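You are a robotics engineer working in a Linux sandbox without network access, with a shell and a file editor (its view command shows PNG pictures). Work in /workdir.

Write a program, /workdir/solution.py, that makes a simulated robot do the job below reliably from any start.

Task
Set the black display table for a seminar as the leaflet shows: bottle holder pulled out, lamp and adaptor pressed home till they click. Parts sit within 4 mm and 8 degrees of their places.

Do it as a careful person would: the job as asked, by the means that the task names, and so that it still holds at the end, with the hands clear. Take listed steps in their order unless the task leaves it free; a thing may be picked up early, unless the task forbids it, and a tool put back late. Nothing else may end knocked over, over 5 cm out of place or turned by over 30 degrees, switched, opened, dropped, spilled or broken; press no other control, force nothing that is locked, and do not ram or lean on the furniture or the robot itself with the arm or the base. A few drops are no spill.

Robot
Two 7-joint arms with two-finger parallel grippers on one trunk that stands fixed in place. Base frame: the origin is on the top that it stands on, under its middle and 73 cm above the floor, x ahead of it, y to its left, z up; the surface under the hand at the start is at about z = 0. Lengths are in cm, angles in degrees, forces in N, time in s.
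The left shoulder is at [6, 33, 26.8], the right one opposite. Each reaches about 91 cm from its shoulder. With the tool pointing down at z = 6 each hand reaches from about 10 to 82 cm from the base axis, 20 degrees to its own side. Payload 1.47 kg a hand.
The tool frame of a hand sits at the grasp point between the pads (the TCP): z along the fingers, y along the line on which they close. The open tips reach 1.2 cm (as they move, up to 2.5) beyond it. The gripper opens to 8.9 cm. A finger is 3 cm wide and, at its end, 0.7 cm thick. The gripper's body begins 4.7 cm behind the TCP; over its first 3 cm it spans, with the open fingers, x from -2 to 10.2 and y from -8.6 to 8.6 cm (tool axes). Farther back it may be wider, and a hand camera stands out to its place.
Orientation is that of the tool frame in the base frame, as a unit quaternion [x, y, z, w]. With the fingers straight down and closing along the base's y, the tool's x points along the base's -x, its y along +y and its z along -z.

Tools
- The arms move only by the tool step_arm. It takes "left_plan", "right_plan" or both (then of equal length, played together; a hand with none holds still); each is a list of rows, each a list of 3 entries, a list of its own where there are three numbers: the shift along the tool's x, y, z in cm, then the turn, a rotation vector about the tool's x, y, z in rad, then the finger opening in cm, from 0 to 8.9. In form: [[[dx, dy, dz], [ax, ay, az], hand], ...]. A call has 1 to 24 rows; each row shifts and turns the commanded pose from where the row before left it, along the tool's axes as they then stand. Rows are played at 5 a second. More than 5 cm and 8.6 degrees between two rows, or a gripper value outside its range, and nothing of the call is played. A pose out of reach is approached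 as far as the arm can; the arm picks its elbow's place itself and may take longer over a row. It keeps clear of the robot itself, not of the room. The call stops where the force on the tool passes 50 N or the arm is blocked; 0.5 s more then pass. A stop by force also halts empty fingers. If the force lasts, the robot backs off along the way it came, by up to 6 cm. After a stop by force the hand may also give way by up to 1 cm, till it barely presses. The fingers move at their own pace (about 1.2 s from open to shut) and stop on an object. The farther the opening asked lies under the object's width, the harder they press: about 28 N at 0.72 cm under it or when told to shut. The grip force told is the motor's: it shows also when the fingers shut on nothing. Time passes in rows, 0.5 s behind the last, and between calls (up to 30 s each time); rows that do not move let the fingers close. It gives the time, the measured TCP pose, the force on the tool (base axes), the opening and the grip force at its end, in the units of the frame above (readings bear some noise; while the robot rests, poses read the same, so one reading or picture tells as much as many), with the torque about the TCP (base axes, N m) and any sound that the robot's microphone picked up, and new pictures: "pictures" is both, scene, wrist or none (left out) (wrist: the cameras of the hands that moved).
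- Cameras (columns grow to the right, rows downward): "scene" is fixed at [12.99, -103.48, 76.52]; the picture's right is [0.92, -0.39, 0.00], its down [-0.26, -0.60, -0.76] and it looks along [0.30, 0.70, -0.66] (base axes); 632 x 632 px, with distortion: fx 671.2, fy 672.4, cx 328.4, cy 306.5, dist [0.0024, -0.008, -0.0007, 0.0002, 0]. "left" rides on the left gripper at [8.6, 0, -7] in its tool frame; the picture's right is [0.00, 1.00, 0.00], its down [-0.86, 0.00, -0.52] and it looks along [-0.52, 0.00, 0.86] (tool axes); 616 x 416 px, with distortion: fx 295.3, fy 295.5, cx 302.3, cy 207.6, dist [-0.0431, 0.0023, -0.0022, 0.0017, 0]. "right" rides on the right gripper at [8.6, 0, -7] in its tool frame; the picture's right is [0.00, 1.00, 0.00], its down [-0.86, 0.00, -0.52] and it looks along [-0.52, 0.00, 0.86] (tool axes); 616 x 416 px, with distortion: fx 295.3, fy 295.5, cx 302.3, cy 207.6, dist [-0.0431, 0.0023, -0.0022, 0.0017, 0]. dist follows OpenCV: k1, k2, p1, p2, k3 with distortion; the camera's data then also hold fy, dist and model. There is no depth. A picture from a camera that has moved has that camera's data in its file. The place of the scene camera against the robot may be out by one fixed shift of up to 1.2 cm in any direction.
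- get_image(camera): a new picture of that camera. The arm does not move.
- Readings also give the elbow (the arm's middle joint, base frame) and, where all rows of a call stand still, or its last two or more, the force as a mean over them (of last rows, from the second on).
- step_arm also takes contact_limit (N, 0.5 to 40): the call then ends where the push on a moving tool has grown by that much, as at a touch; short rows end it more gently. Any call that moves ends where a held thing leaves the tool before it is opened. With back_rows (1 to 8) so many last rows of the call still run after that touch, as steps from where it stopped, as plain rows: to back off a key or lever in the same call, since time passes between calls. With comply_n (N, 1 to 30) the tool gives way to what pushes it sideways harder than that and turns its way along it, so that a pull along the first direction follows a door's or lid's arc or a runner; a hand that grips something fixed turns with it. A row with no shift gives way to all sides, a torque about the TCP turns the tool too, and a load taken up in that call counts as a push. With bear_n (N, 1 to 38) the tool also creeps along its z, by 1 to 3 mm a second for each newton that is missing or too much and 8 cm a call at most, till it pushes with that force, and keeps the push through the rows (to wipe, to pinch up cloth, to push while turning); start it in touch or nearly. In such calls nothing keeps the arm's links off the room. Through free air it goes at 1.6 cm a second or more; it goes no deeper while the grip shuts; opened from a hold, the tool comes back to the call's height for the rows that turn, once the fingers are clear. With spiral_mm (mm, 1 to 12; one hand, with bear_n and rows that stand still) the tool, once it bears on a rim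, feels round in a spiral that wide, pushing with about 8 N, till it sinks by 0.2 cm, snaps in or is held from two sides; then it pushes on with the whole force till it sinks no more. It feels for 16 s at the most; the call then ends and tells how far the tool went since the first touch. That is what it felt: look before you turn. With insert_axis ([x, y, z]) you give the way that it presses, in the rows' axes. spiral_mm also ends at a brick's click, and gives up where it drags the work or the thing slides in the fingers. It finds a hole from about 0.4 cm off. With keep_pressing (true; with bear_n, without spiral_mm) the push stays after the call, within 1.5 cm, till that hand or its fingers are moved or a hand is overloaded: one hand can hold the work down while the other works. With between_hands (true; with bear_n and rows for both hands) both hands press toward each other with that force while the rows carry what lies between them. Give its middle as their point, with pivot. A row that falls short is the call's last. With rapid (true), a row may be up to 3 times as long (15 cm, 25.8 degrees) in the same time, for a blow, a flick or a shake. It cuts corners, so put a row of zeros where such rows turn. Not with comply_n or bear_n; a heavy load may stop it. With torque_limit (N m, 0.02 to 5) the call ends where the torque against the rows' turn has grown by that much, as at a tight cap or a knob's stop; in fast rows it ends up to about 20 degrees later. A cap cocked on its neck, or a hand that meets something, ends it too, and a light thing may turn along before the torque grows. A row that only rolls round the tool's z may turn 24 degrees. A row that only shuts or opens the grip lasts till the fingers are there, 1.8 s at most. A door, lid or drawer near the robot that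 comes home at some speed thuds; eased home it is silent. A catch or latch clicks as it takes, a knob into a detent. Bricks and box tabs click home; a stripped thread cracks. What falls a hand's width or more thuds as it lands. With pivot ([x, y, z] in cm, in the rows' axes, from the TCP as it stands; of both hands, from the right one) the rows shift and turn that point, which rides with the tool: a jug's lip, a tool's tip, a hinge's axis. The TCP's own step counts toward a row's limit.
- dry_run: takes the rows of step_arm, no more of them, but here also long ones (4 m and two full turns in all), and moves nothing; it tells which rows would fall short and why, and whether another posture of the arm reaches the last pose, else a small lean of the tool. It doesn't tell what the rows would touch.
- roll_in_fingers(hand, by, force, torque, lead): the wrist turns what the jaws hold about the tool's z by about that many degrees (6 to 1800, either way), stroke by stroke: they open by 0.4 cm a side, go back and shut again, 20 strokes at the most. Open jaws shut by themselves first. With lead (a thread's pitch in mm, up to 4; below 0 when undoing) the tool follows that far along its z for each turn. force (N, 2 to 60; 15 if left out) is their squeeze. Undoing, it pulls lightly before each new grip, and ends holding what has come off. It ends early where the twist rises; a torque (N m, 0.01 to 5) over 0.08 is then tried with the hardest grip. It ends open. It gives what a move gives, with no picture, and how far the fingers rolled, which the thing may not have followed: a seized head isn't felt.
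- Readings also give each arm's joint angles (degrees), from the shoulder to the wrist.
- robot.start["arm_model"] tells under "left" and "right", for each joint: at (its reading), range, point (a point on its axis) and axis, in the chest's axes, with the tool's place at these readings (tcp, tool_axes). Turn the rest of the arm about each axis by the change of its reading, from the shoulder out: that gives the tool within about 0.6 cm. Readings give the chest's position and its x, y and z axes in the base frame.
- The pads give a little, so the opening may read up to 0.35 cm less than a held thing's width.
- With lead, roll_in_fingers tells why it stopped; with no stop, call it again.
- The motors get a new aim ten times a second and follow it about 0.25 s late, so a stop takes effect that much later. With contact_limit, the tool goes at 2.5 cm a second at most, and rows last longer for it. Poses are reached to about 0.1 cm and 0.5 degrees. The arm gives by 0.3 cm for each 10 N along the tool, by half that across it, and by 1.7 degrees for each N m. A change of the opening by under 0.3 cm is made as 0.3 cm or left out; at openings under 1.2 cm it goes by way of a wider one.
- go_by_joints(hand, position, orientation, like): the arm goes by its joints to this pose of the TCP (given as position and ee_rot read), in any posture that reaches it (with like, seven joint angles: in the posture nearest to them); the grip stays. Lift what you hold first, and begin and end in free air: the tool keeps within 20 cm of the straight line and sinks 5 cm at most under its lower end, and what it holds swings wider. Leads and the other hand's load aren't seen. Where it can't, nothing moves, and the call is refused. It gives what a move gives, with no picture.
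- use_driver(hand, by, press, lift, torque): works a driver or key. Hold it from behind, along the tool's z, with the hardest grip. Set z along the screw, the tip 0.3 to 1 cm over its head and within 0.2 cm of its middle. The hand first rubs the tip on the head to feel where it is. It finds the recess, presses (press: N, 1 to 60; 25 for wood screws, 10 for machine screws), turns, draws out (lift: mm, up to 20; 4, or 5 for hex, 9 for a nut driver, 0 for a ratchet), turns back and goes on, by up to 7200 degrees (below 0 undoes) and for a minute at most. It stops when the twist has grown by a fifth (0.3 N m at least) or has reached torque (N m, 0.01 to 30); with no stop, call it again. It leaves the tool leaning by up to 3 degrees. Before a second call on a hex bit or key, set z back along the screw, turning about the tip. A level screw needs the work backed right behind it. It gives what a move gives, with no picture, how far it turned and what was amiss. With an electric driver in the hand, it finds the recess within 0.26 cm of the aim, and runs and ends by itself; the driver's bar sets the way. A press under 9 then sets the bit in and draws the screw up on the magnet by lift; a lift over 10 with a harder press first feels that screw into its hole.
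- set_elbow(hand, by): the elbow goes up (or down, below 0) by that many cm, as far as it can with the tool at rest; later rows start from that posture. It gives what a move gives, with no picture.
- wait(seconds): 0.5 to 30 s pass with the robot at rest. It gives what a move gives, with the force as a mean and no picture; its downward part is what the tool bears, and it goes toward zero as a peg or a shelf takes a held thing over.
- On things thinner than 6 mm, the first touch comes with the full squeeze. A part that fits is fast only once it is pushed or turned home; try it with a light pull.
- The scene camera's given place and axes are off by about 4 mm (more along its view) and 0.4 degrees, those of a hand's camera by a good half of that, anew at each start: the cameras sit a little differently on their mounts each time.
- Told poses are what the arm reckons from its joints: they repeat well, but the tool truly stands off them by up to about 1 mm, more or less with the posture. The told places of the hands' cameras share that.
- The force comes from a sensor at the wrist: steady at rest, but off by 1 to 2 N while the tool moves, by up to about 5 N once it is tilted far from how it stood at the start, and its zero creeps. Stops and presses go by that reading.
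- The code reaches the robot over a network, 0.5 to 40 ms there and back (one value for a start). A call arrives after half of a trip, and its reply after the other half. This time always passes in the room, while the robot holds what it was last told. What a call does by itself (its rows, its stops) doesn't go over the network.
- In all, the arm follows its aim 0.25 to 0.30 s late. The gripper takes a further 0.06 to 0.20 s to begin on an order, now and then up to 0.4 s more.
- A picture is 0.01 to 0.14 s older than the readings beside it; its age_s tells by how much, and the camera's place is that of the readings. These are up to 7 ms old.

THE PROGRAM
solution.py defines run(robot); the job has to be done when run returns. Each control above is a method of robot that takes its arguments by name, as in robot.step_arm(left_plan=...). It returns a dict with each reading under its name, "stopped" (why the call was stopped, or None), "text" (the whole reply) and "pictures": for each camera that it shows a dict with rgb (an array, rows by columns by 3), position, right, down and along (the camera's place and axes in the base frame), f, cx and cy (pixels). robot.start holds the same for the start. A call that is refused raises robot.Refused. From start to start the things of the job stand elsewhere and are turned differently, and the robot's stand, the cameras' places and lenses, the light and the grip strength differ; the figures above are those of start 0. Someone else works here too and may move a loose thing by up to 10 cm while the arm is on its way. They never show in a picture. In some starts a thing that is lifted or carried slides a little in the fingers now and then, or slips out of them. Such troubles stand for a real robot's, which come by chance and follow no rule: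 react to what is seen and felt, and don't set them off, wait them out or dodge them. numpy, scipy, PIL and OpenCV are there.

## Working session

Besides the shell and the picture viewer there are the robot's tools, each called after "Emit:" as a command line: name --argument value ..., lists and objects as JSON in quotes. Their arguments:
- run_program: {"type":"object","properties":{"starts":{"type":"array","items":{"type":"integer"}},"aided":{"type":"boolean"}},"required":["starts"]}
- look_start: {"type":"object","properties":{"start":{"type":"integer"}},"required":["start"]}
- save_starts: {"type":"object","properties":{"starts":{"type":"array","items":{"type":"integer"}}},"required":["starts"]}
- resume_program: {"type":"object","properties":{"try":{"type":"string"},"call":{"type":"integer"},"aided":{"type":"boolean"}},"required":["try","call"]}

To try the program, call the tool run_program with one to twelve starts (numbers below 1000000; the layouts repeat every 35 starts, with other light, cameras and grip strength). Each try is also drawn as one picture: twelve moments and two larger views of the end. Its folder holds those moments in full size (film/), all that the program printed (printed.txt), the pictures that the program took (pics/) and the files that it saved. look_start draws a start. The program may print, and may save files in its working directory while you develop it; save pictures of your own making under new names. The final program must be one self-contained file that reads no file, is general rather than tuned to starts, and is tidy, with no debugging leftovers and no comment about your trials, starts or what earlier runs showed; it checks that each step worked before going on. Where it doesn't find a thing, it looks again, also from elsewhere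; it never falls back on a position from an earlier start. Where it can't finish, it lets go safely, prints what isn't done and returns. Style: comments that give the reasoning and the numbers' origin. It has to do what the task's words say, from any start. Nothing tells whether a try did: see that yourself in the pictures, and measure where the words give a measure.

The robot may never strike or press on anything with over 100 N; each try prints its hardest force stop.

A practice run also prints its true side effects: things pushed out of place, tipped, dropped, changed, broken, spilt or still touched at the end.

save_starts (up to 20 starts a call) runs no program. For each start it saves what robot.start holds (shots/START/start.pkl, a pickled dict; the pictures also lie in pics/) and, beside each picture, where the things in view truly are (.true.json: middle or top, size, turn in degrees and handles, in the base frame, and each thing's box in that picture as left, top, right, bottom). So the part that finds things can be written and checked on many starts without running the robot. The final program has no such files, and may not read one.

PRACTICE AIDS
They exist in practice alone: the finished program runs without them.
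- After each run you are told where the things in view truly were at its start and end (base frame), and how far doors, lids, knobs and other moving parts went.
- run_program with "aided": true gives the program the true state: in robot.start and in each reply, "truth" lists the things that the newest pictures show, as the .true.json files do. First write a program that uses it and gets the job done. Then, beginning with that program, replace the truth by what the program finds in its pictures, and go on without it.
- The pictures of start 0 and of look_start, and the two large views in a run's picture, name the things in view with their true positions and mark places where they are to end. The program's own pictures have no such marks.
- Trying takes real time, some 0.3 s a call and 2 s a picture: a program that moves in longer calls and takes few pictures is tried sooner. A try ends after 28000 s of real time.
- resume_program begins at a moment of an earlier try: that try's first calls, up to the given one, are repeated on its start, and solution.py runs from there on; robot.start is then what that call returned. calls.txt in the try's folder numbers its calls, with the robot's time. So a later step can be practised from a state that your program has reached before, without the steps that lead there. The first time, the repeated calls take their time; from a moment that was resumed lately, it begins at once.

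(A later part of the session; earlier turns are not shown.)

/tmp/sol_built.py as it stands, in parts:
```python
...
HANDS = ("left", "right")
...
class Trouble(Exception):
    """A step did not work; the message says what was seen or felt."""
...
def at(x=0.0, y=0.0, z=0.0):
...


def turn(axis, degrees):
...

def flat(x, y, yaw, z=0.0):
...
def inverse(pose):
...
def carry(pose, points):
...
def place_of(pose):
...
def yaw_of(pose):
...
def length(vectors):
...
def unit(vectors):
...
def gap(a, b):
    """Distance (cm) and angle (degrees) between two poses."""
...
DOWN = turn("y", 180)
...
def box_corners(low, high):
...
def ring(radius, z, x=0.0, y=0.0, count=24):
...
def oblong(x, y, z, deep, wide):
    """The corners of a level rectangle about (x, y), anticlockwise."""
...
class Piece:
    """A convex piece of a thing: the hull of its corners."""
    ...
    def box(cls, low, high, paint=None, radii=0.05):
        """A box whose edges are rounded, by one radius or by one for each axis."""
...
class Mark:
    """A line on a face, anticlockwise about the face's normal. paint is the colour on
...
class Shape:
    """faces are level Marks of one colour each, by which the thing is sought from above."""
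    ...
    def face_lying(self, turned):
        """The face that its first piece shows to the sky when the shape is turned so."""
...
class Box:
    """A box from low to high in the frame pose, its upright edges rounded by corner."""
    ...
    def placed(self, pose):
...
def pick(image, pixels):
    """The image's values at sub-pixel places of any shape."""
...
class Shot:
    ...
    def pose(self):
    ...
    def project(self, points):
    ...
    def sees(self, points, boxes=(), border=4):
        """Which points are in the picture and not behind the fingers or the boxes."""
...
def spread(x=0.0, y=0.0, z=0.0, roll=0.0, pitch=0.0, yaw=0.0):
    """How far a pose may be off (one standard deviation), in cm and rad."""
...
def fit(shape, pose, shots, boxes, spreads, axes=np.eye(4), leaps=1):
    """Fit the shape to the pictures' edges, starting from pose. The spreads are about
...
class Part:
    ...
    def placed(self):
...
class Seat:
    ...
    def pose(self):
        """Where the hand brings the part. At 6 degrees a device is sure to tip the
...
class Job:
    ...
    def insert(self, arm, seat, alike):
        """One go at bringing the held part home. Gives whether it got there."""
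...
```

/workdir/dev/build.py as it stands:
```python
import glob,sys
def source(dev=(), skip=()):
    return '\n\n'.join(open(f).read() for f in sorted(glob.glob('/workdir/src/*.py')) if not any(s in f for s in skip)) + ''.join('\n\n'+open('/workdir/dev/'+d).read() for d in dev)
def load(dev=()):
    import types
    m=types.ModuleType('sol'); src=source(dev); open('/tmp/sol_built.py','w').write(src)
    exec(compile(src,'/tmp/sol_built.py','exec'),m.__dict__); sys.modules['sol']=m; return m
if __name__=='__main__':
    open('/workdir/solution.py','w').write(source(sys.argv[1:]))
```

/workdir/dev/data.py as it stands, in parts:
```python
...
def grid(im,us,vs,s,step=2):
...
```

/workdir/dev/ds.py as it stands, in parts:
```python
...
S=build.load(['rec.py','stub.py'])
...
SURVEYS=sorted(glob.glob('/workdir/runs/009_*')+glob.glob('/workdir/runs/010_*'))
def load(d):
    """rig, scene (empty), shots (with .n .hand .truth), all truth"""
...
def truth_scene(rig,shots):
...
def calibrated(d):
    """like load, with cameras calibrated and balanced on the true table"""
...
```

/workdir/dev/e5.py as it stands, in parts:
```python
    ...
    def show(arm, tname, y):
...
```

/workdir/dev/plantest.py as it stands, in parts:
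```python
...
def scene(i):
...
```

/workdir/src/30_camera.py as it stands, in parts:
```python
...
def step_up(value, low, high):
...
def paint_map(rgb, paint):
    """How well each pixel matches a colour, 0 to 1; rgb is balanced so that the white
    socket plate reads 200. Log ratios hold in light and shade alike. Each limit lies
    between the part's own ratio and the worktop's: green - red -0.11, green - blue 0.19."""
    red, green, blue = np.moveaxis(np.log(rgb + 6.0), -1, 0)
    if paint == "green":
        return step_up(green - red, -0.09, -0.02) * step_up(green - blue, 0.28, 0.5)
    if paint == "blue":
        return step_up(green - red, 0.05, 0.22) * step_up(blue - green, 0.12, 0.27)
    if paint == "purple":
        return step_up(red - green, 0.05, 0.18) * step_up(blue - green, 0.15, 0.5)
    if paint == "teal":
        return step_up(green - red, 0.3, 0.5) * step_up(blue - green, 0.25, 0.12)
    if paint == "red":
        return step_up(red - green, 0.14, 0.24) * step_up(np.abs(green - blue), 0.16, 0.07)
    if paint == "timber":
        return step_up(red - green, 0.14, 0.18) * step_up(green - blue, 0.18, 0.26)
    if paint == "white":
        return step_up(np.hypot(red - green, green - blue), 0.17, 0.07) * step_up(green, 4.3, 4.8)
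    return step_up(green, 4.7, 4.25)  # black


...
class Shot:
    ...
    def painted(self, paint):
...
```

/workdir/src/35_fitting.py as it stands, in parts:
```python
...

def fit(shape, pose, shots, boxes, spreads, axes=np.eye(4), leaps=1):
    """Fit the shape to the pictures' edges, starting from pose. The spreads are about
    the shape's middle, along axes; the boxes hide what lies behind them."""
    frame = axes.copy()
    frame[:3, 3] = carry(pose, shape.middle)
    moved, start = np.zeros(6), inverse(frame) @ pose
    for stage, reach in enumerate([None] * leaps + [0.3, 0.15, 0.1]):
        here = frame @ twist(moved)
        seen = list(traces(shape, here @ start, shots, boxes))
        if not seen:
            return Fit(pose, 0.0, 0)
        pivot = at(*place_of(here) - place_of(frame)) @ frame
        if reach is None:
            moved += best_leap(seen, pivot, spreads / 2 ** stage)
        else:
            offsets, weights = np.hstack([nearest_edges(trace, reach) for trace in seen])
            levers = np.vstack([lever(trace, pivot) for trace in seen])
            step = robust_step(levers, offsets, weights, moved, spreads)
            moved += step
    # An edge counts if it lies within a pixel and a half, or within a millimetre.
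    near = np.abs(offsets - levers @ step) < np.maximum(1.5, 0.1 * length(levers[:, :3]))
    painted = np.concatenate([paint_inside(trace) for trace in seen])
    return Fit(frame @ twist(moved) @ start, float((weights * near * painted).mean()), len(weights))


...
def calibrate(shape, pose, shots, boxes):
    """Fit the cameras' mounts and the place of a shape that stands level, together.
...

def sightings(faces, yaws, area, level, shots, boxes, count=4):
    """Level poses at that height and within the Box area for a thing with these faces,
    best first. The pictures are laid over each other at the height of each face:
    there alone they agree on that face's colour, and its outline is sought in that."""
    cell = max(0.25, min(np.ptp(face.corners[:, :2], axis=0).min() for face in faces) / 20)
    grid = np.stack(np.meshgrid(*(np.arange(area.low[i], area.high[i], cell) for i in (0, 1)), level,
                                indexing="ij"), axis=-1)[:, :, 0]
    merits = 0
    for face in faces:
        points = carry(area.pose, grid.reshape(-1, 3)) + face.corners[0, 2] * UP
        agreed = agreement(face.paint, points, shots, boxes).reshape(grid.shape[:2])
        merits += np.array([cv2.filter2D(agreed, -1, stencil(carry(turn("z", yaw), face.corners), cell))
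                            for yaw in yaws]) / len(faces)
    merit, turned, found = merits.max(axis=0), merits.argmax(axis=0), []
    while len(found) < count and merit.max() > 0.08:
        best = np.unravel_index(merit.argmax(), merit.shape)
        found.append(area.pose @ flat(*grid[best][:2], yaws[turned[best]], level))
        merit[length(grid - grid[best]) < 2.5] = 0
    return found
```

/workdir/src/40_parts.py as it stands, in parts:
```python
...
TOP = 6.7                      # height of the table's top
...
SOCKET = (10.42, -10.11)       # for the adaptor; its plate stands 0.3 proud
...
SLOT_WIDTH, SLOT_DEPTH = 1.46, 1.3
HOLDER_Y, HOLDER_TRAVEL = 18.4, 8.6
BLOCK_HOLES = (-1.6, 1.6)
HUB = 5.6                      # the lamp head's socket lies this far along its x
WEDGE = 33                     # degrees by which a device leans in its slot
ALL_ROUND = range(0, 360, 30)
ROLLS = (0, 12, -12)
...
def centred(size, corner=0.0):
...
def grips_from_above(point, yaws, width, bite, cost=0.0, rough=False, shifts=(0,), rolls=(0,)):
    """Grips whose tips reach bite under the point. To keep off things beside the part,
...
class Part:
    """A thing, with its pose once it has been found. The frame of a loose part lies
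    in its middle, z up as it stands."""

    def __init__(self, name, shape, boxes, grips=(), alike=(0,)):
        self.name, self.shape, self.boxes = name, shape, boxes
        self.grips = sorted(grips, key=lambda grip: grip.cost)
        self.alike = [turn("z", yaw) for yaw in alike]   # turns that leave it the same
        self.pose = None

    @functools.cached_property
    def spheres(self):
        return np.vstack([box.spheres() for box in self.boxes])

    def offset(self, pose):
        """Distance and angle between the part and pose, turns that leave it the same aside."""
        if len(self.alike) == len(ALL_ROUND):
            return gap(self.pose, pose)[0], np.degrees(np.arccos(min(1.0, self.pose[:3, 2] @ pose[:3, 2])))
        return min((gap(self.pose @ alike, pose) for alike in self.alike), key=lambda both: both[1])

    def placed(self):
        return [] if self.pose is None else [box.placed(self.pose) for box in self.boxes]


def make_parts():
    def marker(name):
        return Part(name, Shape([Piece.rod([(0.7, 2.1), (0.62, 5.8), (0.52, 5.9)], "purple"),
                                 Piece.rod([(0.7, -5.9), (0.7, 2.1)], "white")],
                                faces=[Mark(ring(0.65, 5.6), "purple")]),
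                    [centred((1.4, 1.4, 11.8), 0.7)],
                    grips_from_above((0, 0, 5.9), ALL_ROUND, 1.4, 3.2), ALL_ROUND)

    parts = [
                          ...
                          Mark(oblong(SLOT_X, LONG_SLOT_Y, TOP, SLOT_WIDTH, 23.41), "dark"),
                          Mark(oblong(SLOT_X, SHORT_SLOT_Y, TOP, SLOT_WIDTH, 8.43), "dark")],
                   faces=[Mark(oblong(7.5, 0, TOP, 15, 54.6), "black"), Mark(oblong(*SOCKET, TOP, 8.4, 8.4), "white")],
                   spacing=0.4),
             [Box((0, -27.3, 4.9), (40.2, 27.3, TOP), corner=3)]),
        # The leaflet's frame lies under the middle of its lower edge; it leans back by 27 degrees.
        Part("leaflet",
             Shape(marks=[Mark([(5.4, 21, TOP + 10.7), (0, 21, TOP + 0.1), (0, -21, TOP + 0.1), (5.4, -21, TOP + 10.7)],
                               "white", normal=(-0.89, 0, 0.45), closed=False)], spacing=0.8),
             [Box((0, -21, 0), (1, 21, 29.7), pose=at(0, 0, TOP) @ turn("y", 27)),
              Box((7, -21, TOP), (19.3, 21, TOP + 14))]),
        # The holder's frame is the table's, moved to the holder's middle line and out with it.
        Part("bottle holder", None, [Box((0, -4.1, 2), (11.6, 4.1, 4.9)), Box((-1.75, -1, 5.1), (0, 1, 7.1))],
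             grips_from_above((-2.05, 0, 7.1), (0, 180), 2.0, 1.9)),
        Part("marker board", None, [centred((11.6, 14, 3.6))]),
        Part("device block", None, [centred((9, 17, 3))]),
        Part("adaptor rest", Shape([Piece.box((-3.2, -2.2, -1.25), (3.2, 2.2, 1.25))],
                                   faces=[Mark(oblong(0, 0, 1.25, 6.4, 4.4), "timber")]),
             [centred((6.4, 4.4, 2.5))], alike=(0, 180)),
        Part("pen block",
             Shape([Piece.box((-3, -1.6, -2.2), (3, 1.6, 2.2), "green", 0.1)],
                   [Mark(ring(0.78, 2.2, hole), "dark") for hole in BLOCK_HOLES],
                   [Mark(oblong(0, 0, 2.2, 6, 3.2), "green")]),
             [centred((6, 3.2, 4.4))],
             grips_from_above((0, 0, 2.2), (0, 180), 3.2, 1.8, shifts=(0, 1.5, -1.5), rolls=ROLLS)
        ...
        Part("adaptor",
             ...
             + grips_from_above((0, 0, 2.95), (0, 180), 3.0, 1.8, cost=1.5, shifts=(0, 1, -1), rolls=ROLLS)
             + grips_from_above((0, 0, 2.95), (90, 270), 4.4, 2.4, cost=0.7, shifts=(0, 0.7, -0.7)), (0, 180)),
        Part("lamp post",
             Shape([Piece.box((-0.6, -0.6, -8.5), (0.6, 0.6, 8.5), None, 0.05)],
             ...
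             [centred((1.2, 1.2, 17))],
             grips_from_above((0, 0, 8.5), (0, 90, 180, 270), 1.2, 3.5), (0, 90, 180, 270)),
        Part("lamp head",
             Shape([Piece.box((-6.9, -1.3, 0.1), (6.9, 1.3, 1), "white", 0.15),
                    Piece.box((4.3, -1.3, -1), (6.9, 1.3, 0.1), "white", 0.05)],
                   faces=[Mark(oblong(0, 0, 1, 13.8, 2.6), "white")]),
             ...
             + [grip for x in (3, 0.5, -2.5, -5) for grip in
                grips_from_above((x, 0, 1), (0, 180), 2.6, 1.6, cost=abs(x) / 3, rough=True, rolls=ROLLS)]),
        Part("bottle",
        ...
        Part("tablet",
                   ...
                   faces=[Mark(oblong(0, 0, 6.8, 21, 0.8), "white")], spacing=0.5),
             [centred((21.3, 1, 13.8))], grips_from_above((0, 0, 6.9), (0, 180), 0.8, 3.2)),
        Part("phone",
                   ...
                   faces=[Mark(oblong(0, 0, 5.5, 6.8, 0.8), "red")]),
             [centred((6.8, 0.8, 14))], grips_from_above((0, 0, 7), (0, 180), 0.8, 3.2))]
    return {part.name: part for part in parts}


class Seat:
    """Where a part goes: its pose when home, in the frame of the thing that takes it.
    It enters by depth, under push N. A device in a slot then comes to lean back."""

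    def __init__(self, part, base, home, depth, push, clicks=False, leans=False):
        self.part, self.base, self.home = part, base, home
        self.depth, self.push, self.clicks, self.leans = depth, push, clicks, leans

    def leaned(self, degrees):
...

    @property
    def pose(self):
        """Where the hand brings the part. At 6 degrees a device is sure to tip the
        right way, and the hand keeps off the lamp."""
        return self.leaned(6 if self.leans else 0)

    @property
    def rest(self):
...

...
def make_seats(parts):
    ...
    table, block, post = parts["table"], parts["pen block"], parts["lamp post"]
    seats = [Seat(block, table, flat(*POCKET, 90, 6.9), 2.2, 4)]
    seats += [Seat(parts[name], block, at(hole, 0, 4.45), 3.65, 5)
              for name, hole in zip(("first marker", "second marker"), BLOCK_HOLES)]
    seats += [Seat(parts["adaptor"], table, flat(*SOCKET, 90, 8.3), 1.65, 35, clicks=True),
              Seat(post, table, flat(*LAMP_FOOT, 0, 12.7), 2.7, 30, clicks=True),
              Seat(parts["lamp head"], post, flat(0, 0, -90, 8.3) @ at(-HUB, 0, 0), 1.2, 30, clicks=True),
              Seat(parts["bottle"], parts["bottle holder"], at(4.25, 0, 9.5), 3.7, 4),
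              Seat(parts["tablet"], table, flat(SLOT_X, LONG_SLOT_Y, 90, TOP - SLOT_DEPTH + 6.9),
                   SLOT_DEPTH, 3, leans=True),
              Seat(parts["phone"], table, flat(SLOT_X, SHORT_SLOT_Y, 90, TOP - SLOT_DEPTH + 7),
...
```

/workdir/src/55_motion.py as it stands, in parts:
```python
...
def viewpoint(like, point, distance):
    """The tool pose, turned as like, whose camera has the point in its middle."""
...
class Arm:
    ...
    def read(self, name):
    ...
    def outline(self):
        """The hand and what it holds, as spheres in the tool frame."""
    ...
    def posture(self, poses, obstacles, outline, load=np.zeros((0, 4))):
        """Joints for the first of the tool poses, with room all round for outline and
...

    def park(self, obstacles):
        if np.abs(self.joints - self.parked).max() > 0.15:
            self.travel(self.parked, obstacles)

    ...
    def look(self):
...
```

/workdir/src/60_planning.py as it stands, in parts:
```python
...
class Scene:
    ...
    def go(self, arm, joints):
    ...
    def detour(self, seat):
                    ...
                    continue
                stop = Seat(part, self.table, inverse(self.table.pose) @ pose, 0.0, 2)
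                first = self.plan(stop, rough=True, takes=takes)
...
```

View /workdir/v/a.png

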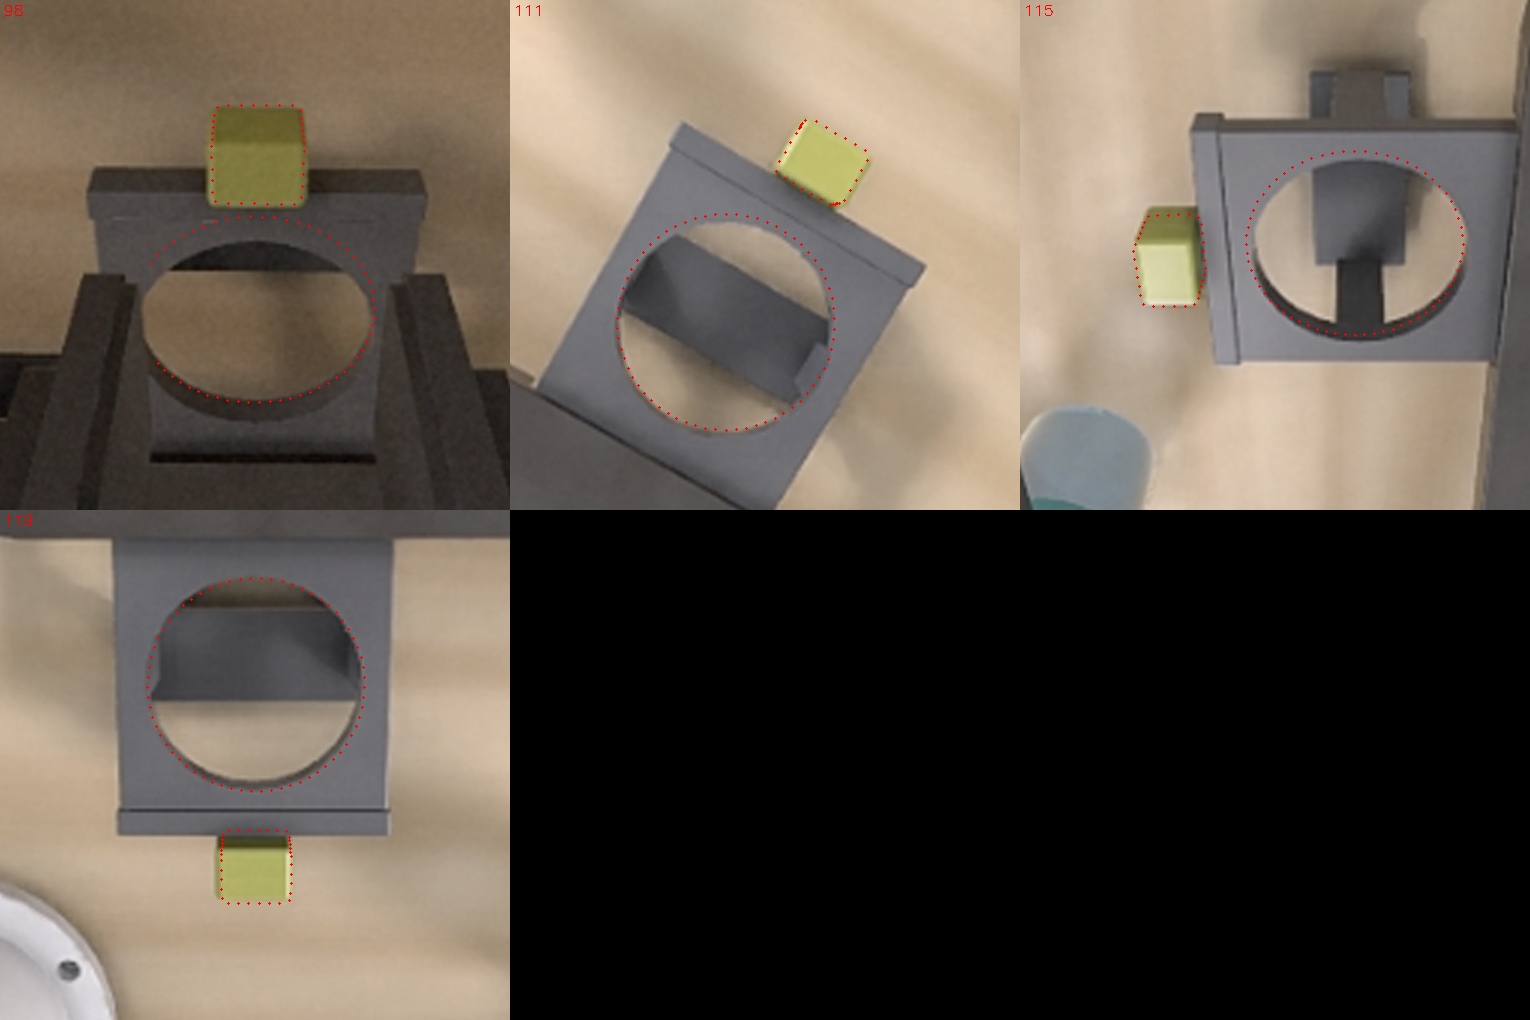

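```bash
cd /workdir/dev && export OMP_NUM_THREADS=1 OPENBLAS_NUM_THREADS=1 && cat > t8.py <<'E'
from ds import *
for d in SURVEYS:
    rig,T,shots=calibrated(d); T0=truth_scene(rig,shots); out=[d[-11:],S.place_of(T.table.pose)[:2]-S.place_of(T0.table.pose)[:2]]
    H=T.table.pose@S.at(0,18.4)
    f=S.fit(S.Shape([S.Piece.box((-1.75,-1.02,5.3),(-.2,1.02,7.25),'green',.2)]),H,shots,T.table.placed()+T.parts['bottle'].placed(),S.spread(.2,.2)); out+=['knob %.2f'%f.support,S.place_of(S.inverse(H)@f.pose)[:2]]
    for n,w in (('tablet',8),('phone',2)):
        p=T.parts[n]; bx=[b for q in T.parts.values() if q is not p for b in q.placed()]
        for side in (1,-1):
            pts=S.carry(p.pose,[(x,side*.4,z) for x in np.linspace(-w,w,5) for z in (1,3,5)]); vals=[]
            for s in shots:
                e=S.unit(s.eye-S.place_of(p.pose))@p.pose[:3,1]*side; v=s.sees(pts,bx)
                if e>.15 and v.sum()>3:
                    c=np.log(S.pick(s.smooth,s.project(pts[v]))*s.camera.gain+6); vals.append(np.median(c[:,0]-c[:,2]))
            out+=[n[0]+'+-'[side<0],np.array(vals)]
    print(*out)
E
python3 t8.py
```

```text
/009_start0 [-0.01 -0.03] knob 0.73 [ 0.02 -0.07] t+ [0.44 0.44 0.44 0.44] t- [] p+ [0.33 0.29] p- []
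/009_start8 [-0.05  0.01] knob 0.78 [ 0.07 -0.03] t+ [0.43 0.41 0.41 0.42 0.42 0.41] t- [] p+ [0.3  0.29 0.31] p- []
010_start35 [-0.07  0.02] knob 0.81 [ 0.02 -0.04] t+ [0.45 0.43 0.43 0.43] t- [] p+ [0.32 0.28] p- []
010_start36 [-0.1   0.02] knob 0.77 [ 0.03 -0.07] t+ [0.44 0.42 0.44 0.42] t- [] p+ [0.29 0.28 0.28] p- []
010_start37 [-0.07  0.07] knob 0.71 [ 0.04 -0.08] t+ [0.41 0.42 0.41 0.4 ] t- [] p+ [0.3  0.29 0.29] p- []
010_start38 [ 0.01 -0.05] knob 0.75 [ 0.05 -0.1 ] t+ [0.38 0.42 0.4  0.39] t- [] p+ [0.27 0.31 0.3  0.3 ] p- []
010_start39 [-0.1   0.03] knob 0.78 [ 0.04 -0.07] t+ [0.41 0.45 0.44 0.46] t- [] p+ [0.28 0.31 0.29 0.31] p- []
010_start40 [-0.04  0.08] knob 0.82 [ 0.05 -0.09] t+ [0.39 0.41 0.41 0.39] t- [] p+ [0.32 0.31 0.27] p- []
010_start41 [ 0.   -0.01] knob 0.81 [0.06 0.02] t+ [0.42 0.44 0.42 0.46] t- [] p+ [0.27 0.29 0.28 0.29] p- []
010_start42 [ 0.01 -0.1 ] knob 0.78 [ 0.05 -0.06] t+ [0.47 0.42 0.42 0.39] t- [] p+ [0.36 0.33 0.29] p- []
010_start43 [-0.   -0.06] knob 0.83 [0.05 0.05] t+ [0.41 0.42 0.44 0.44 0.43] t- [] p+ [0.35 0.33 0.33] p- []
010_start44 [-0.1   0.04] knob 0.88 [ 0.02 -0.1 ] t+ [0.43 0.43 0.42 0.44] t- [] p+ [0.27 0.3  0.27 0.3 ] p- []
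010_start45 [-0.08 -0.05] knob 0.79 [ 0.04 -0.08] t+ [0.4  0.38 0.4  0.4  0.39 0.38] t- [] p+ [0.3  0.28 0.28] p- []
010_start46 [-0.08 -0.08] knob 0.71 [ 0.04 -0.02] t+ [0.03 0.38 0.41 0.41 0.4  0.37] t- [] p+ [0.31 0.3  0.31 0.31] p- []
```

```bash
cd /workdir && python3 - <<'E'
s=open('src/30_camera.py').read()
s=s.replace('''    if paint == "white":''','''    if paint == "warm":
        return step_up(red - blue, 0.1, 0.25)
    if paint == "white":''')
open('src/30_camera.py','w').write(s)

s=open('src/35_fitting.py').read()
s=s.replace('''def fit(shape, pose, shots, boxes, spreads, axes=np.eye(4), leaps=1):
    """Fit the shape to the pictures' edges, starting from pose. The spreads are about
    the shape's middle, along axes; the boxes hide what lies behind them."""
    frame = axes.copy()
    frame[:3, 3] = carry(pose, shape.middle)
''','''def fit(shape, pose, shots, boxes, spreads, frame=None, leaps=1):
    """Fit the shape to the pictures' edges, starting from pose. The spreads are in frame,
    else along the base's axes at the shape's middle. The boxes hide what is behind them."""
    frame = at(*carry(pose, shape.middle)) if frame is None else frame
''')
s=s.replace('''def sightings(faces, yaws, area, level, shots, boxes, count=4):
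    """Level poses at that height and within the Box area for a thing with these faces,
    best first. The pictures''','''def sightings(faces, yaws, area, level, shots, boxes):
    """The likeliest level poses, at that height and within the Box area, for a thing with
    these faces; each with its merit, 0 to 1. The pictures''')
s=s.replace('''    while len(found) < count and merit.max() > 0.08:''','''    while len(found) < 4 and merit.max() > 0.08:''')
s=s.replace('''found.append(area.pose @ flat(*grid[best][:2], yaws[turned[best]], level))''','''found.append((area.pose @ flat(*grid[best][:2], yaws[turned[best]], level), merit[best]))''')
open('src/35_fitting.py','w').write(s)

s=open('src/40_parts.py').read()
s=s.replace("HOLDER_Y, HOLDER_TRAVEL = 18.4, 8.6","HOLDER_Y, HOLDER_TRAVEL = 18.35, 8.6\nHOLDER_HOLE = 4.4              # the middle of its hole, behind its front")
s=s.replace('''    """A thing, with its pose once it has been found. The frame of a loose part lies
    in its middle, z up as it stands."""

    def __init__(self, name, shape, boxes, grips=(), alike=(0,)):
        self.name, self.shape, self.boxes = name, shape, boxes
''','''    """A thing, with its pose once it has been found. The frame of a loose part lies
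    in its middle, z up as it stands; floors are the heights on which it can stand so.
    Where its outline is the same both ways round, tell gives evidence for the one."""

    def __init__(self, name, shape, boxes, grips=(), alike=(0,), floors=(0, TOP), tell=None):
        self.name, self.shape, self.boxes, self.floors, self.tell = name, shape, boxes, floors, tell
''')
s=s.replace('''grips_from_above((0, 0, 5.9), ALL_ROUND, 1.4, 3.2), ALL_ROUND)''','''grips_from_above((0, 0, 5.9), ALL_ROUND, 1.4, 3.2), ALL_ROUND, floors=[STAND])''')
s=s.replace('''WEDGE = 33 ''','''STAND, REST = 1.2, 0.85        # heights of what stands in a wooden stand, or in the adaptor's rest
WEDGE = 33 ''')
s=s.replace('''closed=False)], spacing=0.8),''','''closed=False)],
                   faces=[Mark(oblong(1, 0, TOP + 1.5, 2, 42), "white")], spacing=0.8),''')
s=s.replace('''Part("bottle holder", None, [Box((0, -4.1, 2), (11.6, 4.1, 4.9)), Box((-1.75, -1, 5.1), (0, 1, 7.1))],''','''Part("bottle holder",
             Shape([Piece.box((-1.7, -1.02, 5.3), (-0.15, 1.02, 7.25), "green", 0.2)],
                   [Mark(ring(3.05, 6.2, HOLDER_HOLE, count=48))]),
             [Box((0, -4.1, 0.8), (11.6, 4.1, 6.2)), Box((-1.75, -1, 5.3), (0, 1, 7.25))],''')
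s=s.replace('centred((11.6, 14, 3.6))','centred((12, 14, 3.6))').replace('centred((9, 17, 3))','centred((17, 9, 3))')
s=s.replace('[centred((6.4, 4.4, 2.5))], alike=(0, 180)),','[centred((6.4, 4.4, 2.5))], alike=(0, 180), floors=[0]),')
s=s.replace('''cost=0.7, shifts=(0, 0.7, -0.7)), (0, 180)),''','''cost=0.7, shifts=(0, 0.7, -0.7)),
             (0, 180), floors=(0, REST, TOP)),''')
s=s.replace('''1.2, 3.5), (0, 90, 180, 270)),''','''1.2, 3.5), (0, 90, 180, 270), floors=[STAND]),''')
s=s.replace('''                    Piece.box((4.3, -1.3, -1), (6.9, 1.3, 0.1), "white", 0.05)],''','''                    Piece.box((4.3, -1.3, -1), (6.9, 1.3, 0.1), "white"), Piece.box((-6.5, -1.1, -1), (2.7, 1.1, 0.1))],''')
s=s.replace('''cost=abs(x) / 3, rough=True, rolls=ROLLS)]),''','''cost=abs(x) / 3, rough=True, rolls=ROLLS)],
             tell=gap_at_hub),''')
s=s.replace('''[centred((21.3, 1, 13.8))], grips_from_above((0, 0, 6.9), (0, 180), 0.8, 3.2)),''','''[centred((21.3, 1, 13.8))], grips_from_above((0, 0, 6.9), (0, 180), 0.8, 3.2),
             floors=[STAND], tell=warm_back),''')
s=s.replace('''[centred((6.8, 0.8, 14))], grips_from_above((0, 0, 7), (0, 180), 0.8, 3.2))]''','''[centred((6.8, 0.8, 14))], grips_from_above((0, 0, 7), (0, 180), 0.8, 3.2),
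             floors=[STAND], tell=warm_back)]''')
s=s.replace('''def make_parts():''','''def gap_at_hub(pose, shot, boxes):
    """The lamp head's side shows a gap between its socket and its diffuser, 3.5 cm from
    the middle. Gives how much more that place stands out than its like at the other end."""
    eye = carry(inverse(pose), shot.eye)
    points = carry(pose, [[[(end * (x + dx), 1.25 * np.sign(eye[1]), z) for dx in (-0.3, 0, 0.3) for z in (-0.7, -0.4)]
                           for x in (1.8, 3.5, 5.2)] for end in (1, -1)])
    if abs(eye[1]) < 0.25 * eye[2] or not shot.sees(points.reshape(-1, 3), boxes).all():
        return 0.0
    colours = pick(shot.smooth, shot.project(points)).mean(axis=2)
    contrast = length(np.diff(colours, axis=1)).sum(axis=1) / (length(colours).mean(axis=1) + 25)
    return contrast[0] - contrast[1]


def warm_back(pose, shot, boxes):
    """A device's back is gold or red, its screen is not. Above 0 if the back faces +y."""
    side = unit(shot.eye - place_of(pose)) @ pose[:3, 1]
    points = carry(pose, [(x, 0.4 * np.sign(side), z) for x in (-2, -1, 0, 1, 2) for z in (1, 3, 5)])
    points = points[shot.sees(points, boxes)]
    if abs(side) < 0.15 or len(points) < 4:
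        return 0.0
    return np.sign(side) * (pick(shot.painted("warm"), shot.project(points)).mean() - 0.5)


def make_parts():''')
s=s.replace('''    It enters by depth, under push N. A device in a slot then comes to lean back."""

    def __init__(self, part, base, home, depth, push, clicks=False, leans=False):
        self.part, self.base, self.home = part, base, home
        self.depth, self.push, self.clicks, self.leans = depth, push, clicks, leans
''','''    It enters by depth. A device in a slot then comes to lean back."""

    def __init__(self, part, base, home, depth, clicks=False, leans=False):
        self.part, self.base, self.home = part, base, home
        self.depth, self.clicks, self.leans = depth, clicks, leans
''')
s=s.replace("6.9), 2.2, 4)]","6.9), 2.2)]").replace("4.45), 3.65, 5)","4.45), 3.65)").replace("1.65, 35, clicks","1.65, clicks").replace("2.7, 30, clicks","2.7, clicks").replace("1.2, 30, clicks","1.2, clicks")
s=s.replace("at(4.25, 0, 9.5), 3.7, 4)","at(HOLDER_HOLE, 0, 9.5), 5.0)").replace("SLOT_DEPTH, 3, leans","SLOT_DEPTH, leans")
open('src/40_parts.py','w').write(s)
s=open('src/60_planning.py').read()
s=s.replace("@ pose, 0.0, 2)","@ pose, 0.0)")
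open('src/60_planning.py','w').write(s)
E
cat > src/70_sight.py <<'E'
# ---------------------------------------------------------------------------
# Looking
# ---------------------------------------------------------------------------

# A look at a point from distance cm, the tool turned by yaw. At a pitch of 15 degrees
# the camera looks down steeply, at -10 from 41 degrees off the vertical.
View = collections.namedtuple("View", "hands point yaw distance pitch", defaults=[15])

# Each hand looks over its side of the table and of the worktop, from four directions.
TOUR = [View(["right"], (6, -28, 6), -70, 40), View(["right"], (3, -14, 6), 180, 36),
        View(["right"], (2, -10, 6), 70, 36), View(["right"], (-8, -15, 6), 0, 38),
        View(["left"], (12, 30, 6), 70, 40), View(["left"], (3, 10, 6), 180, 36),
        View(["left"], (3, 8, 6), -70, 36), View(["left"], (-6, 22, 6), 10, 38)]
REACH = Box((-32, -49, 0), (32, 49, 0))   # where this job's things can be, in the table's frame
LYING = (turn("x", 90), turn("y", 90))
SEEN, PLAIN = 0.4, 0.55   # support from which a fit counts, and from which no better one is sought


class Sight:
    """Keeps the scene's poses true to what the hands' cameras show."""

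    def __init__(self, scene):
        self.scene, self.parts, self.table = scene, scene.parts, scene.table

    def boxes(self, *without):
        """All that may hide a thing from a camera."""
        boxes = [box for part in self.parts.values() if part not in without for box in part.placed()]
        return boxes + [box.placed(arm.pose @ arm.hold) for arm in self.scene.arms
                        if arm.held and arm.held not in without for box in arm.held.boxes]

    def take(self, views, frame=np.eye(4)):
        """The pictures from those of the views that an arm can get to, or near."""
        shots = []
        for view in views:
            obstacles = self.scene.obstacles()
            arms = sorted((arm for arm in self.scene.arms if arm.hand in view.hands), key=lambda arm: arm.is_parked)
            for aside, arm in itertools.product((0, 20, -20, 40, -40), arms):
                turned = turn("z", view.yaw + aside) @ DOWN @ turn("y", view.pitch)
                found = arm.posture([viewpoint(turned, carry(frame, view.point), view.distance)], obstacles, arm.outline())
                if found:
                    self.scene.go(arm, found[0])
                    shots.append(arm.look())
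                    break
        return shots

    # -- The first look round -----------------------------------------------

    def survey(self):
        shots = self.find_table()
        shots += self.take(TOUR, self.table.pose)
        self.table.pose = calibrate(self.table.shape, self.table.pose, shots, self.boxes(self.table))
        self.balance(shots)
        leaflet, holder = self.parts["leaflet"], self.parts["bottle holder"]
        leaflet.pose = fit(leaflet.shape, leaflet.pose, shots, [], spread(0.3, 0.5, yaw=1)).pose
        holder.pose = self.table.pose @ at(0, HOLDER_Y)
        # Tall things first, as they hide the low ones.
        names = ("tablet", "phone", "bottle", "first marker", "second marker", "lamp post",
                 "pen block", "lamp head", "adaptor")
        missing = [self.parts[name] for name in names if not self.locate(self.parts[name], shots)]
        self.locate(self.parts["adaptor rest"], shots)
        self.search(missing, shots=shots)

    def find_table(self):
        """Find the table and the leaflet on it from high up, clear of whatever stands there."""
        leaflet, shots = self.parts["leaflet"], []
        for wide in (22, 8, 36):
            shots += self.take([View(["left"], (26, wide, 6), 0, 50, 18), View(["right"], (26, -wide, 6), 0, 50, 18)])
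            table = self.best_fit(self.table, range(-15, 16, 3), Box((0, -75, 0), (60, 55, 0)), shots, spread(0.8, 0.8, yaw=1.5))
            if table:
                on_top = Box((8, -15, 0), (30, 15, 0), pose=table.pose)
                found = self.best_fit(leaflet, range(-20, 21, 2), on_top, shots, spread(1, 2.5, yaw=4))
                if found:
                    self.table.pose, leaflet.pose = table.pose, found.pose
                    return shots
        raise Trouble("the table with its leaflet is not to be seen")

    @staticmethod
    def best_fit(part, yaws, area, shots, spreads):
        fits = [fit(part.shape, pose, shots, [], spreads, leaps=3)
                for pose, _ in sightings(part.shape.faces, yaws, area, 0, shots, [])]
        return max((found for found in fits if found.support > SEEN and found.count > 40),
                   key=lambda found: found.support, default=None)

    def balance(self, shots):
        """Take each camera's colour cast out by the white socket plate."""
        plate = carry(self.table.pose @ at(*SOCKET), [(x, y, TOP + 0.3) for x in (-3.2, 3.2) for y in range(-3, 4)])
        boxes = self.boxes(self.table)
        for arm in self.scene.arms:
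            whites = [colour for shot in shots if shot.camera is arm.camera
                      for colour in pick(shot.smooth, shot.project(plate))[shot.sees(plate, boxes)]]
            if whites:
                arm.camera.gain = 200 / np.median(whites, axis=0)

    # -- Finding a part wherever it is ---------------------------------------

    def candidates(self, part, turned, floor, shots):
        """Fits of the part, turned so and resting at that height, where nothing else stands."""
        upright = turned[2, 2] > 0.5
        faces = part.shape.faces if upright else [part.shape.face_lying(turned)]
        level = floor - min(carry(turned, box_corners(box.low, box.high))[:, 2].min() for box in part.boxes)
        # The outline is tried in turns that move its ends by 0.6 cm.
        step = np.degrees(0.6 / length(faces[0].corners[:, :2]).max())
        yaws = np.arange(0, min(180, 360 / len(part.alike)) if upright else 360, step)
        boxes = self.boxes(part)
        for pose, merit in sightings(faces, yaws, REACH.placed(self.table.pose), level, shots, boxes):
            found = fit(part.shape, pose @ turned, shots, boxes, spread(0.5, 0.5, yaw=step / 2))
            taken = any(other.grips and other.pose is not None and gap(other.pose, found.pose)[0] < 3.5
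                        for other in self.parts.values())
            if found.support > SEEN and found.count > 100 and merit > 0.15 and not taken:
                yield found.support * merit, found

    def locate(self, part, shots):
        """Find the part in these pictures: standing if so it can be, else lying."""
        part.pose, fits = None, []
        stances = [(np.eye(4), floor) for floor in part.floors]
        for turned, floor in stances + list(itertools.product(LYING, (0, TOP))) * bool(part.grips):
            fits += self.candidates(part, turned, floor, shots)
            best = max(fits, key=lambda both: both[0], default=(0, None))[1]
            if best and best.support > PLAIN:
                break
        part.pose = best and best.pose
        part.shots = shots
        return best is not None

    def search(self, parts, near=None, shots=()):
        """Look for the parts from more and more sides: round the point near, then all over."""
        shots = list(shots)
        for part in parts:
            part.pose = None
        rounds = [TOUR[:4], TOUR[4:]]
        rounds += [[view._replace(yaw=view.yaw + 50, pitch=5) for view in views] for views in rounds]
        if near is not None:
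            x, y, _ = carry(inverse(self.table.pose), near)
            rounds.insert(0, [View(HANDS, (x, y, 4), yaw, 36) for yaw in (0, 120, 240)])
        for views in rounds:
            if parts:
                shots += self.take(views, self.table.pose)
                parts = [part for part in parts if not self.locate(part, shots)]
        if parts:
            raise Trouble(f"the {parts[0].name} is not to be seen")
        self.place_stands()
        for part in self.parts.values():
            if part.tell and part.shots:
                self.tell_ends(part)

    def tell_ends(self, part):
        """Settle which way round the part is, with looks from its sides if need be."""
        x, y, z = place_of(part.pose)
        views = [View(HANDS, (x, y, z), yaw_of(part.pose) + yaw, 36, pitch) for pitch in (-5, -15) for yaw in (90, -90)]
        evidence = sum(part.tell(part.pose, shot, self.boxes(part)) for shot in part.shots)
        while abs(evidence) < 0.7 and views:
            evidence += sum(part.tell(part.pose, shot, self.boxes(part)) for shot in self.take([views.pop(0)]))
        part.pose, part.shots = part.pose @ turn("z", 180 * (evidence < 0)), []

    def place_stands(self):
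        """The two wooden stands are placed by what stands in them, while all of that does."""
        def standing(*names):
            parts = [self.parts[name] for name in names]
            if all(part.pose is not None and abs(part.pose[2, 3] + part.boxes[0].low[2] - STAND) < 0.3 for part in parts):
                return [place_of(part.pose) for part in parts]
            return None

        if places := standing("tablet", "phone"):
            self.parts["device block"].pose = flat(*np.mean(places, axis=0)[:2], yaw_of(self.parts["tablet"].pose), 1.5)
        if places := standing("first marker", "second marker", "lamp post"):
            # The markers stand in a row, 4.7 cm from the board's middle, and the post across from them.
            one, two, post = places
            row = flat(*(one + two)[:2] / 2, np.degrees(np.arctan2(*(two - one)[1::-1])), 1.8)
            self.parts["marker board"].pose = row @ at(0, 4.7 * np.sign(carry(inverse(row), post)[1]))

    # -- Close looks --------------------------------------------------------

    def check(self, part, arm):
        """Refit a resting part from where the hand is. Gives whether it is there."""
        found = fit(part.shape, part.pose, [arm.look()], self.boxes(part), spread(0.25, 0.25, yaw=3))
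        if found.support > SEEN and found.count > 15:
            part.pose = found.pose
            return True
        return False

    def in_hand(self, arm, shot, resting=False):
        """Refit the held part. The pads keep it centred between them; it slides downward."""
        pose = arm.pose @ arm.hold
        frame = flat(*place_of(arm.pose)[:2], yaw_of(arm.pose @ turn("z", 90)) - 90, arm.pose[2, 3])
        spreads = spread(0.15, 0.02, 0.02, pitch=0.3) if resting else spread(0.05, 0.02, 0.8, pitch=1)
        found = fit(arm.held.shape, pose, [shot], self.boxes(arm.held), spreads, frame, leaps=2)
        if found.support > SEEN and found.count > 15:
            arm.hold = inverse(arm.pose) @ found.pose
        return found

    def aim(self, arm, seat):
        """Refit the held part, and give how far the seat lies from where it is thought to be:
        the hand stands up to 1 mm off its reading, and its camera with it."""
        shot = arm.look()
        self.in_hand(arm, shot)
        guide = self.table if seat.base.name == "lamp post" else seat.base
        place = place_of(seat.pose)
        found = fit(guide.shape, guide.pose, [shot], self.boxes(guide), spread(0.1, 0.1, yaw=0.1), at(*place))
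        if found.support > SEEN and found.count > 15:
            return carry(found.pose @ inverse(guide.pose), place) - place
        return np.zeros(3)
E
python3 - <<'E'
s=open('/workdir/src/55_motion.py').read()
s=s.replace('''    def park(self, obstacles):
        if np.abs(self.joints - self.parked).max() > 0.15:
            self.travel''','''    @property
    def is_parked(self):
        return np.abs(self.joints - self.parked).max() < 0.15

    def park(self, obstacles):
        if not self.is_parked:
            self.travel''')
open('/workdir/src/55_motion.py','w').write(s)
s=open('/workdir/src/40_parts.py').read()
s=s.replace('''        self.pose = None

''','''        self.pose = None
        self.shots = []   # the pictures that it was found in, till its ends are told apart

''',1)
open('/workdir/src/40_parts.py','w').write(s)
E
cd dev; cat > t9.py <<'E'
from ds import *
for d in SURVEYS:
    rig,sc,shots=load(d); T=truth_scene(rig,shots); si=S.Sight(sc); feed=[shots[:2],shots[2:]]; extra=[]
    si.take=lambda views,frame=None: list(feed.pop(0)) if feed else (extra.append(views) or [])
    log=[]; cand=si.candidates
    def spy(part,turned,floor,sh):
        r=list(cand(part,turned,floor,sh)); log.append('%s@%g:%s'%(part.name[-5:],floor,','.join('%.2f*%.2f'%(m/f.support,f.support) for m,f in r[:3] if f is r[0][1] or S.gap(f.pose,r[0][1].pose)[0]>5.5))); return r
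    si.candidates=spy; t0=time.time()
    si.survey()
    if S.gap(sc.parts['first marker'].pose,T.parts['first marker'].pose)[0]>3: a,b=T.parts['first marker'],T.parts['second marker']; a.pose,b.pose=b.pose,a.pose
    print(d[-11:],'%.0fs'%(time.time()-t0),'extra',len(extra),' '.join('%s %.2f/%.0f'%(n[-5:],*p.offset(T.parts[n].pose)) for n,p in sc.parts.items()))
    print('     ',' '.join(log),flush=True)
E
export OMP_NUM_THREADS=1 OPENBLAS_NUM_THREADS=1; python3 t9.py
```

```text
/009_start0 20s extra 4 table 0.08/0 aflet 0.14/0 older 0.08/0 board 0.16/180 block 0.15/90  rest 0.06/0 block 0.03/1 arker 0.04/0 arker 0.04/0 aptor 0.08/0  post 0.10/3  head 0.13/0 ottle 0.05/0 ablet 0.33/0 phone 0.10/0
      ablet@1.2:0.49*0.77 phone@1.2:0.41*0.99 ottle@0:0.69*0.73 arker@1.2:0.55*0.73,0.54*0.65 arker@1.2:0.54*0.71  post@1.2:0.53*0.57 block@0:0.60*0.70  head@0:0.83*0.86 aptor@0:0.64*0.79  rest@0:0.66*0.72,0.35*0.41
/009_start8 21s extra 4 table 0.06/0 aflet 0.10/0 older 0.04/0 board 0.16/180 block 0.15/90  rest 0.06/0 block 0.04/0 arker 0.03/0 arker 0.07/0 aptor 0.13/2  post 0.05/0  head 0.07/0 ottle 0.09/0 ablet 0.28/0 phone 0.11/0
      ablet@1.2:0.48*0.75 phone@1.2:0.39*0.97 ottle@0:0.73*0.76 arker@1.2:0.57*0.71,0.48*0.66 arker@1.2:0.48*0.79  post@1.2:0.59*0.70,0.41*0.82 block@0:0.62*0.62  head@0:0.84*0.89 aptor@0:0.65*0.70  rest@0:0.70*0.72Traceback (most recent call last):
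  File "/workdir/dev/t9.py", line 11, in <module>
    print(d[-11:],'%.0fs'%(time.time()-t0),'extra',len(extra),' '.join('%s %.2f/%.0f'%(n[-5:],*p.offset(T.parts[n].pose)) for n,p in sc.parts.items()))
                                                              ~~~~~~~~^^^^^^^^^^^^^^^^^^^^^^^^^^^^^^^^^^^^^^^^^^^^^^^^^^^^^^^^^^^^^^^^^^^^^^^^^^^^^^^^
  File "/workdir/dev/t9.py", line 11, in <genexpr>
    print(d[-11:],'%.0fs'%(time.time()-t0),'extra',len(extra),' '.join('%s %.2f/%.0f'%(n[-5:],*p.offset(T.parts[n].pose)) for n,p in sc.parts.items()))
                                                                                               ~~~~~~~~^^^^^^^^^^^^^^^^^
  File "/tmp/sol_built.py", line 669, in offset
    return min((gap(self.pose @ alike, pose) for alike in self.alike), key=lambda both: both[1])
  File "/tmp/sol_built.py", line 669, in <genexpr>
    return min((gap(self.pose @ alike, pose) for alike in self.alike), key=lambda both: both[1])
                    ~~~~~~~~~~^~~~~~~
ValueError: matmul: Input operand 0 does not have enough dimensions (has 0, gufunc core with signature (n?,k),(k,m?)->(n?,m?) requires 1)
```

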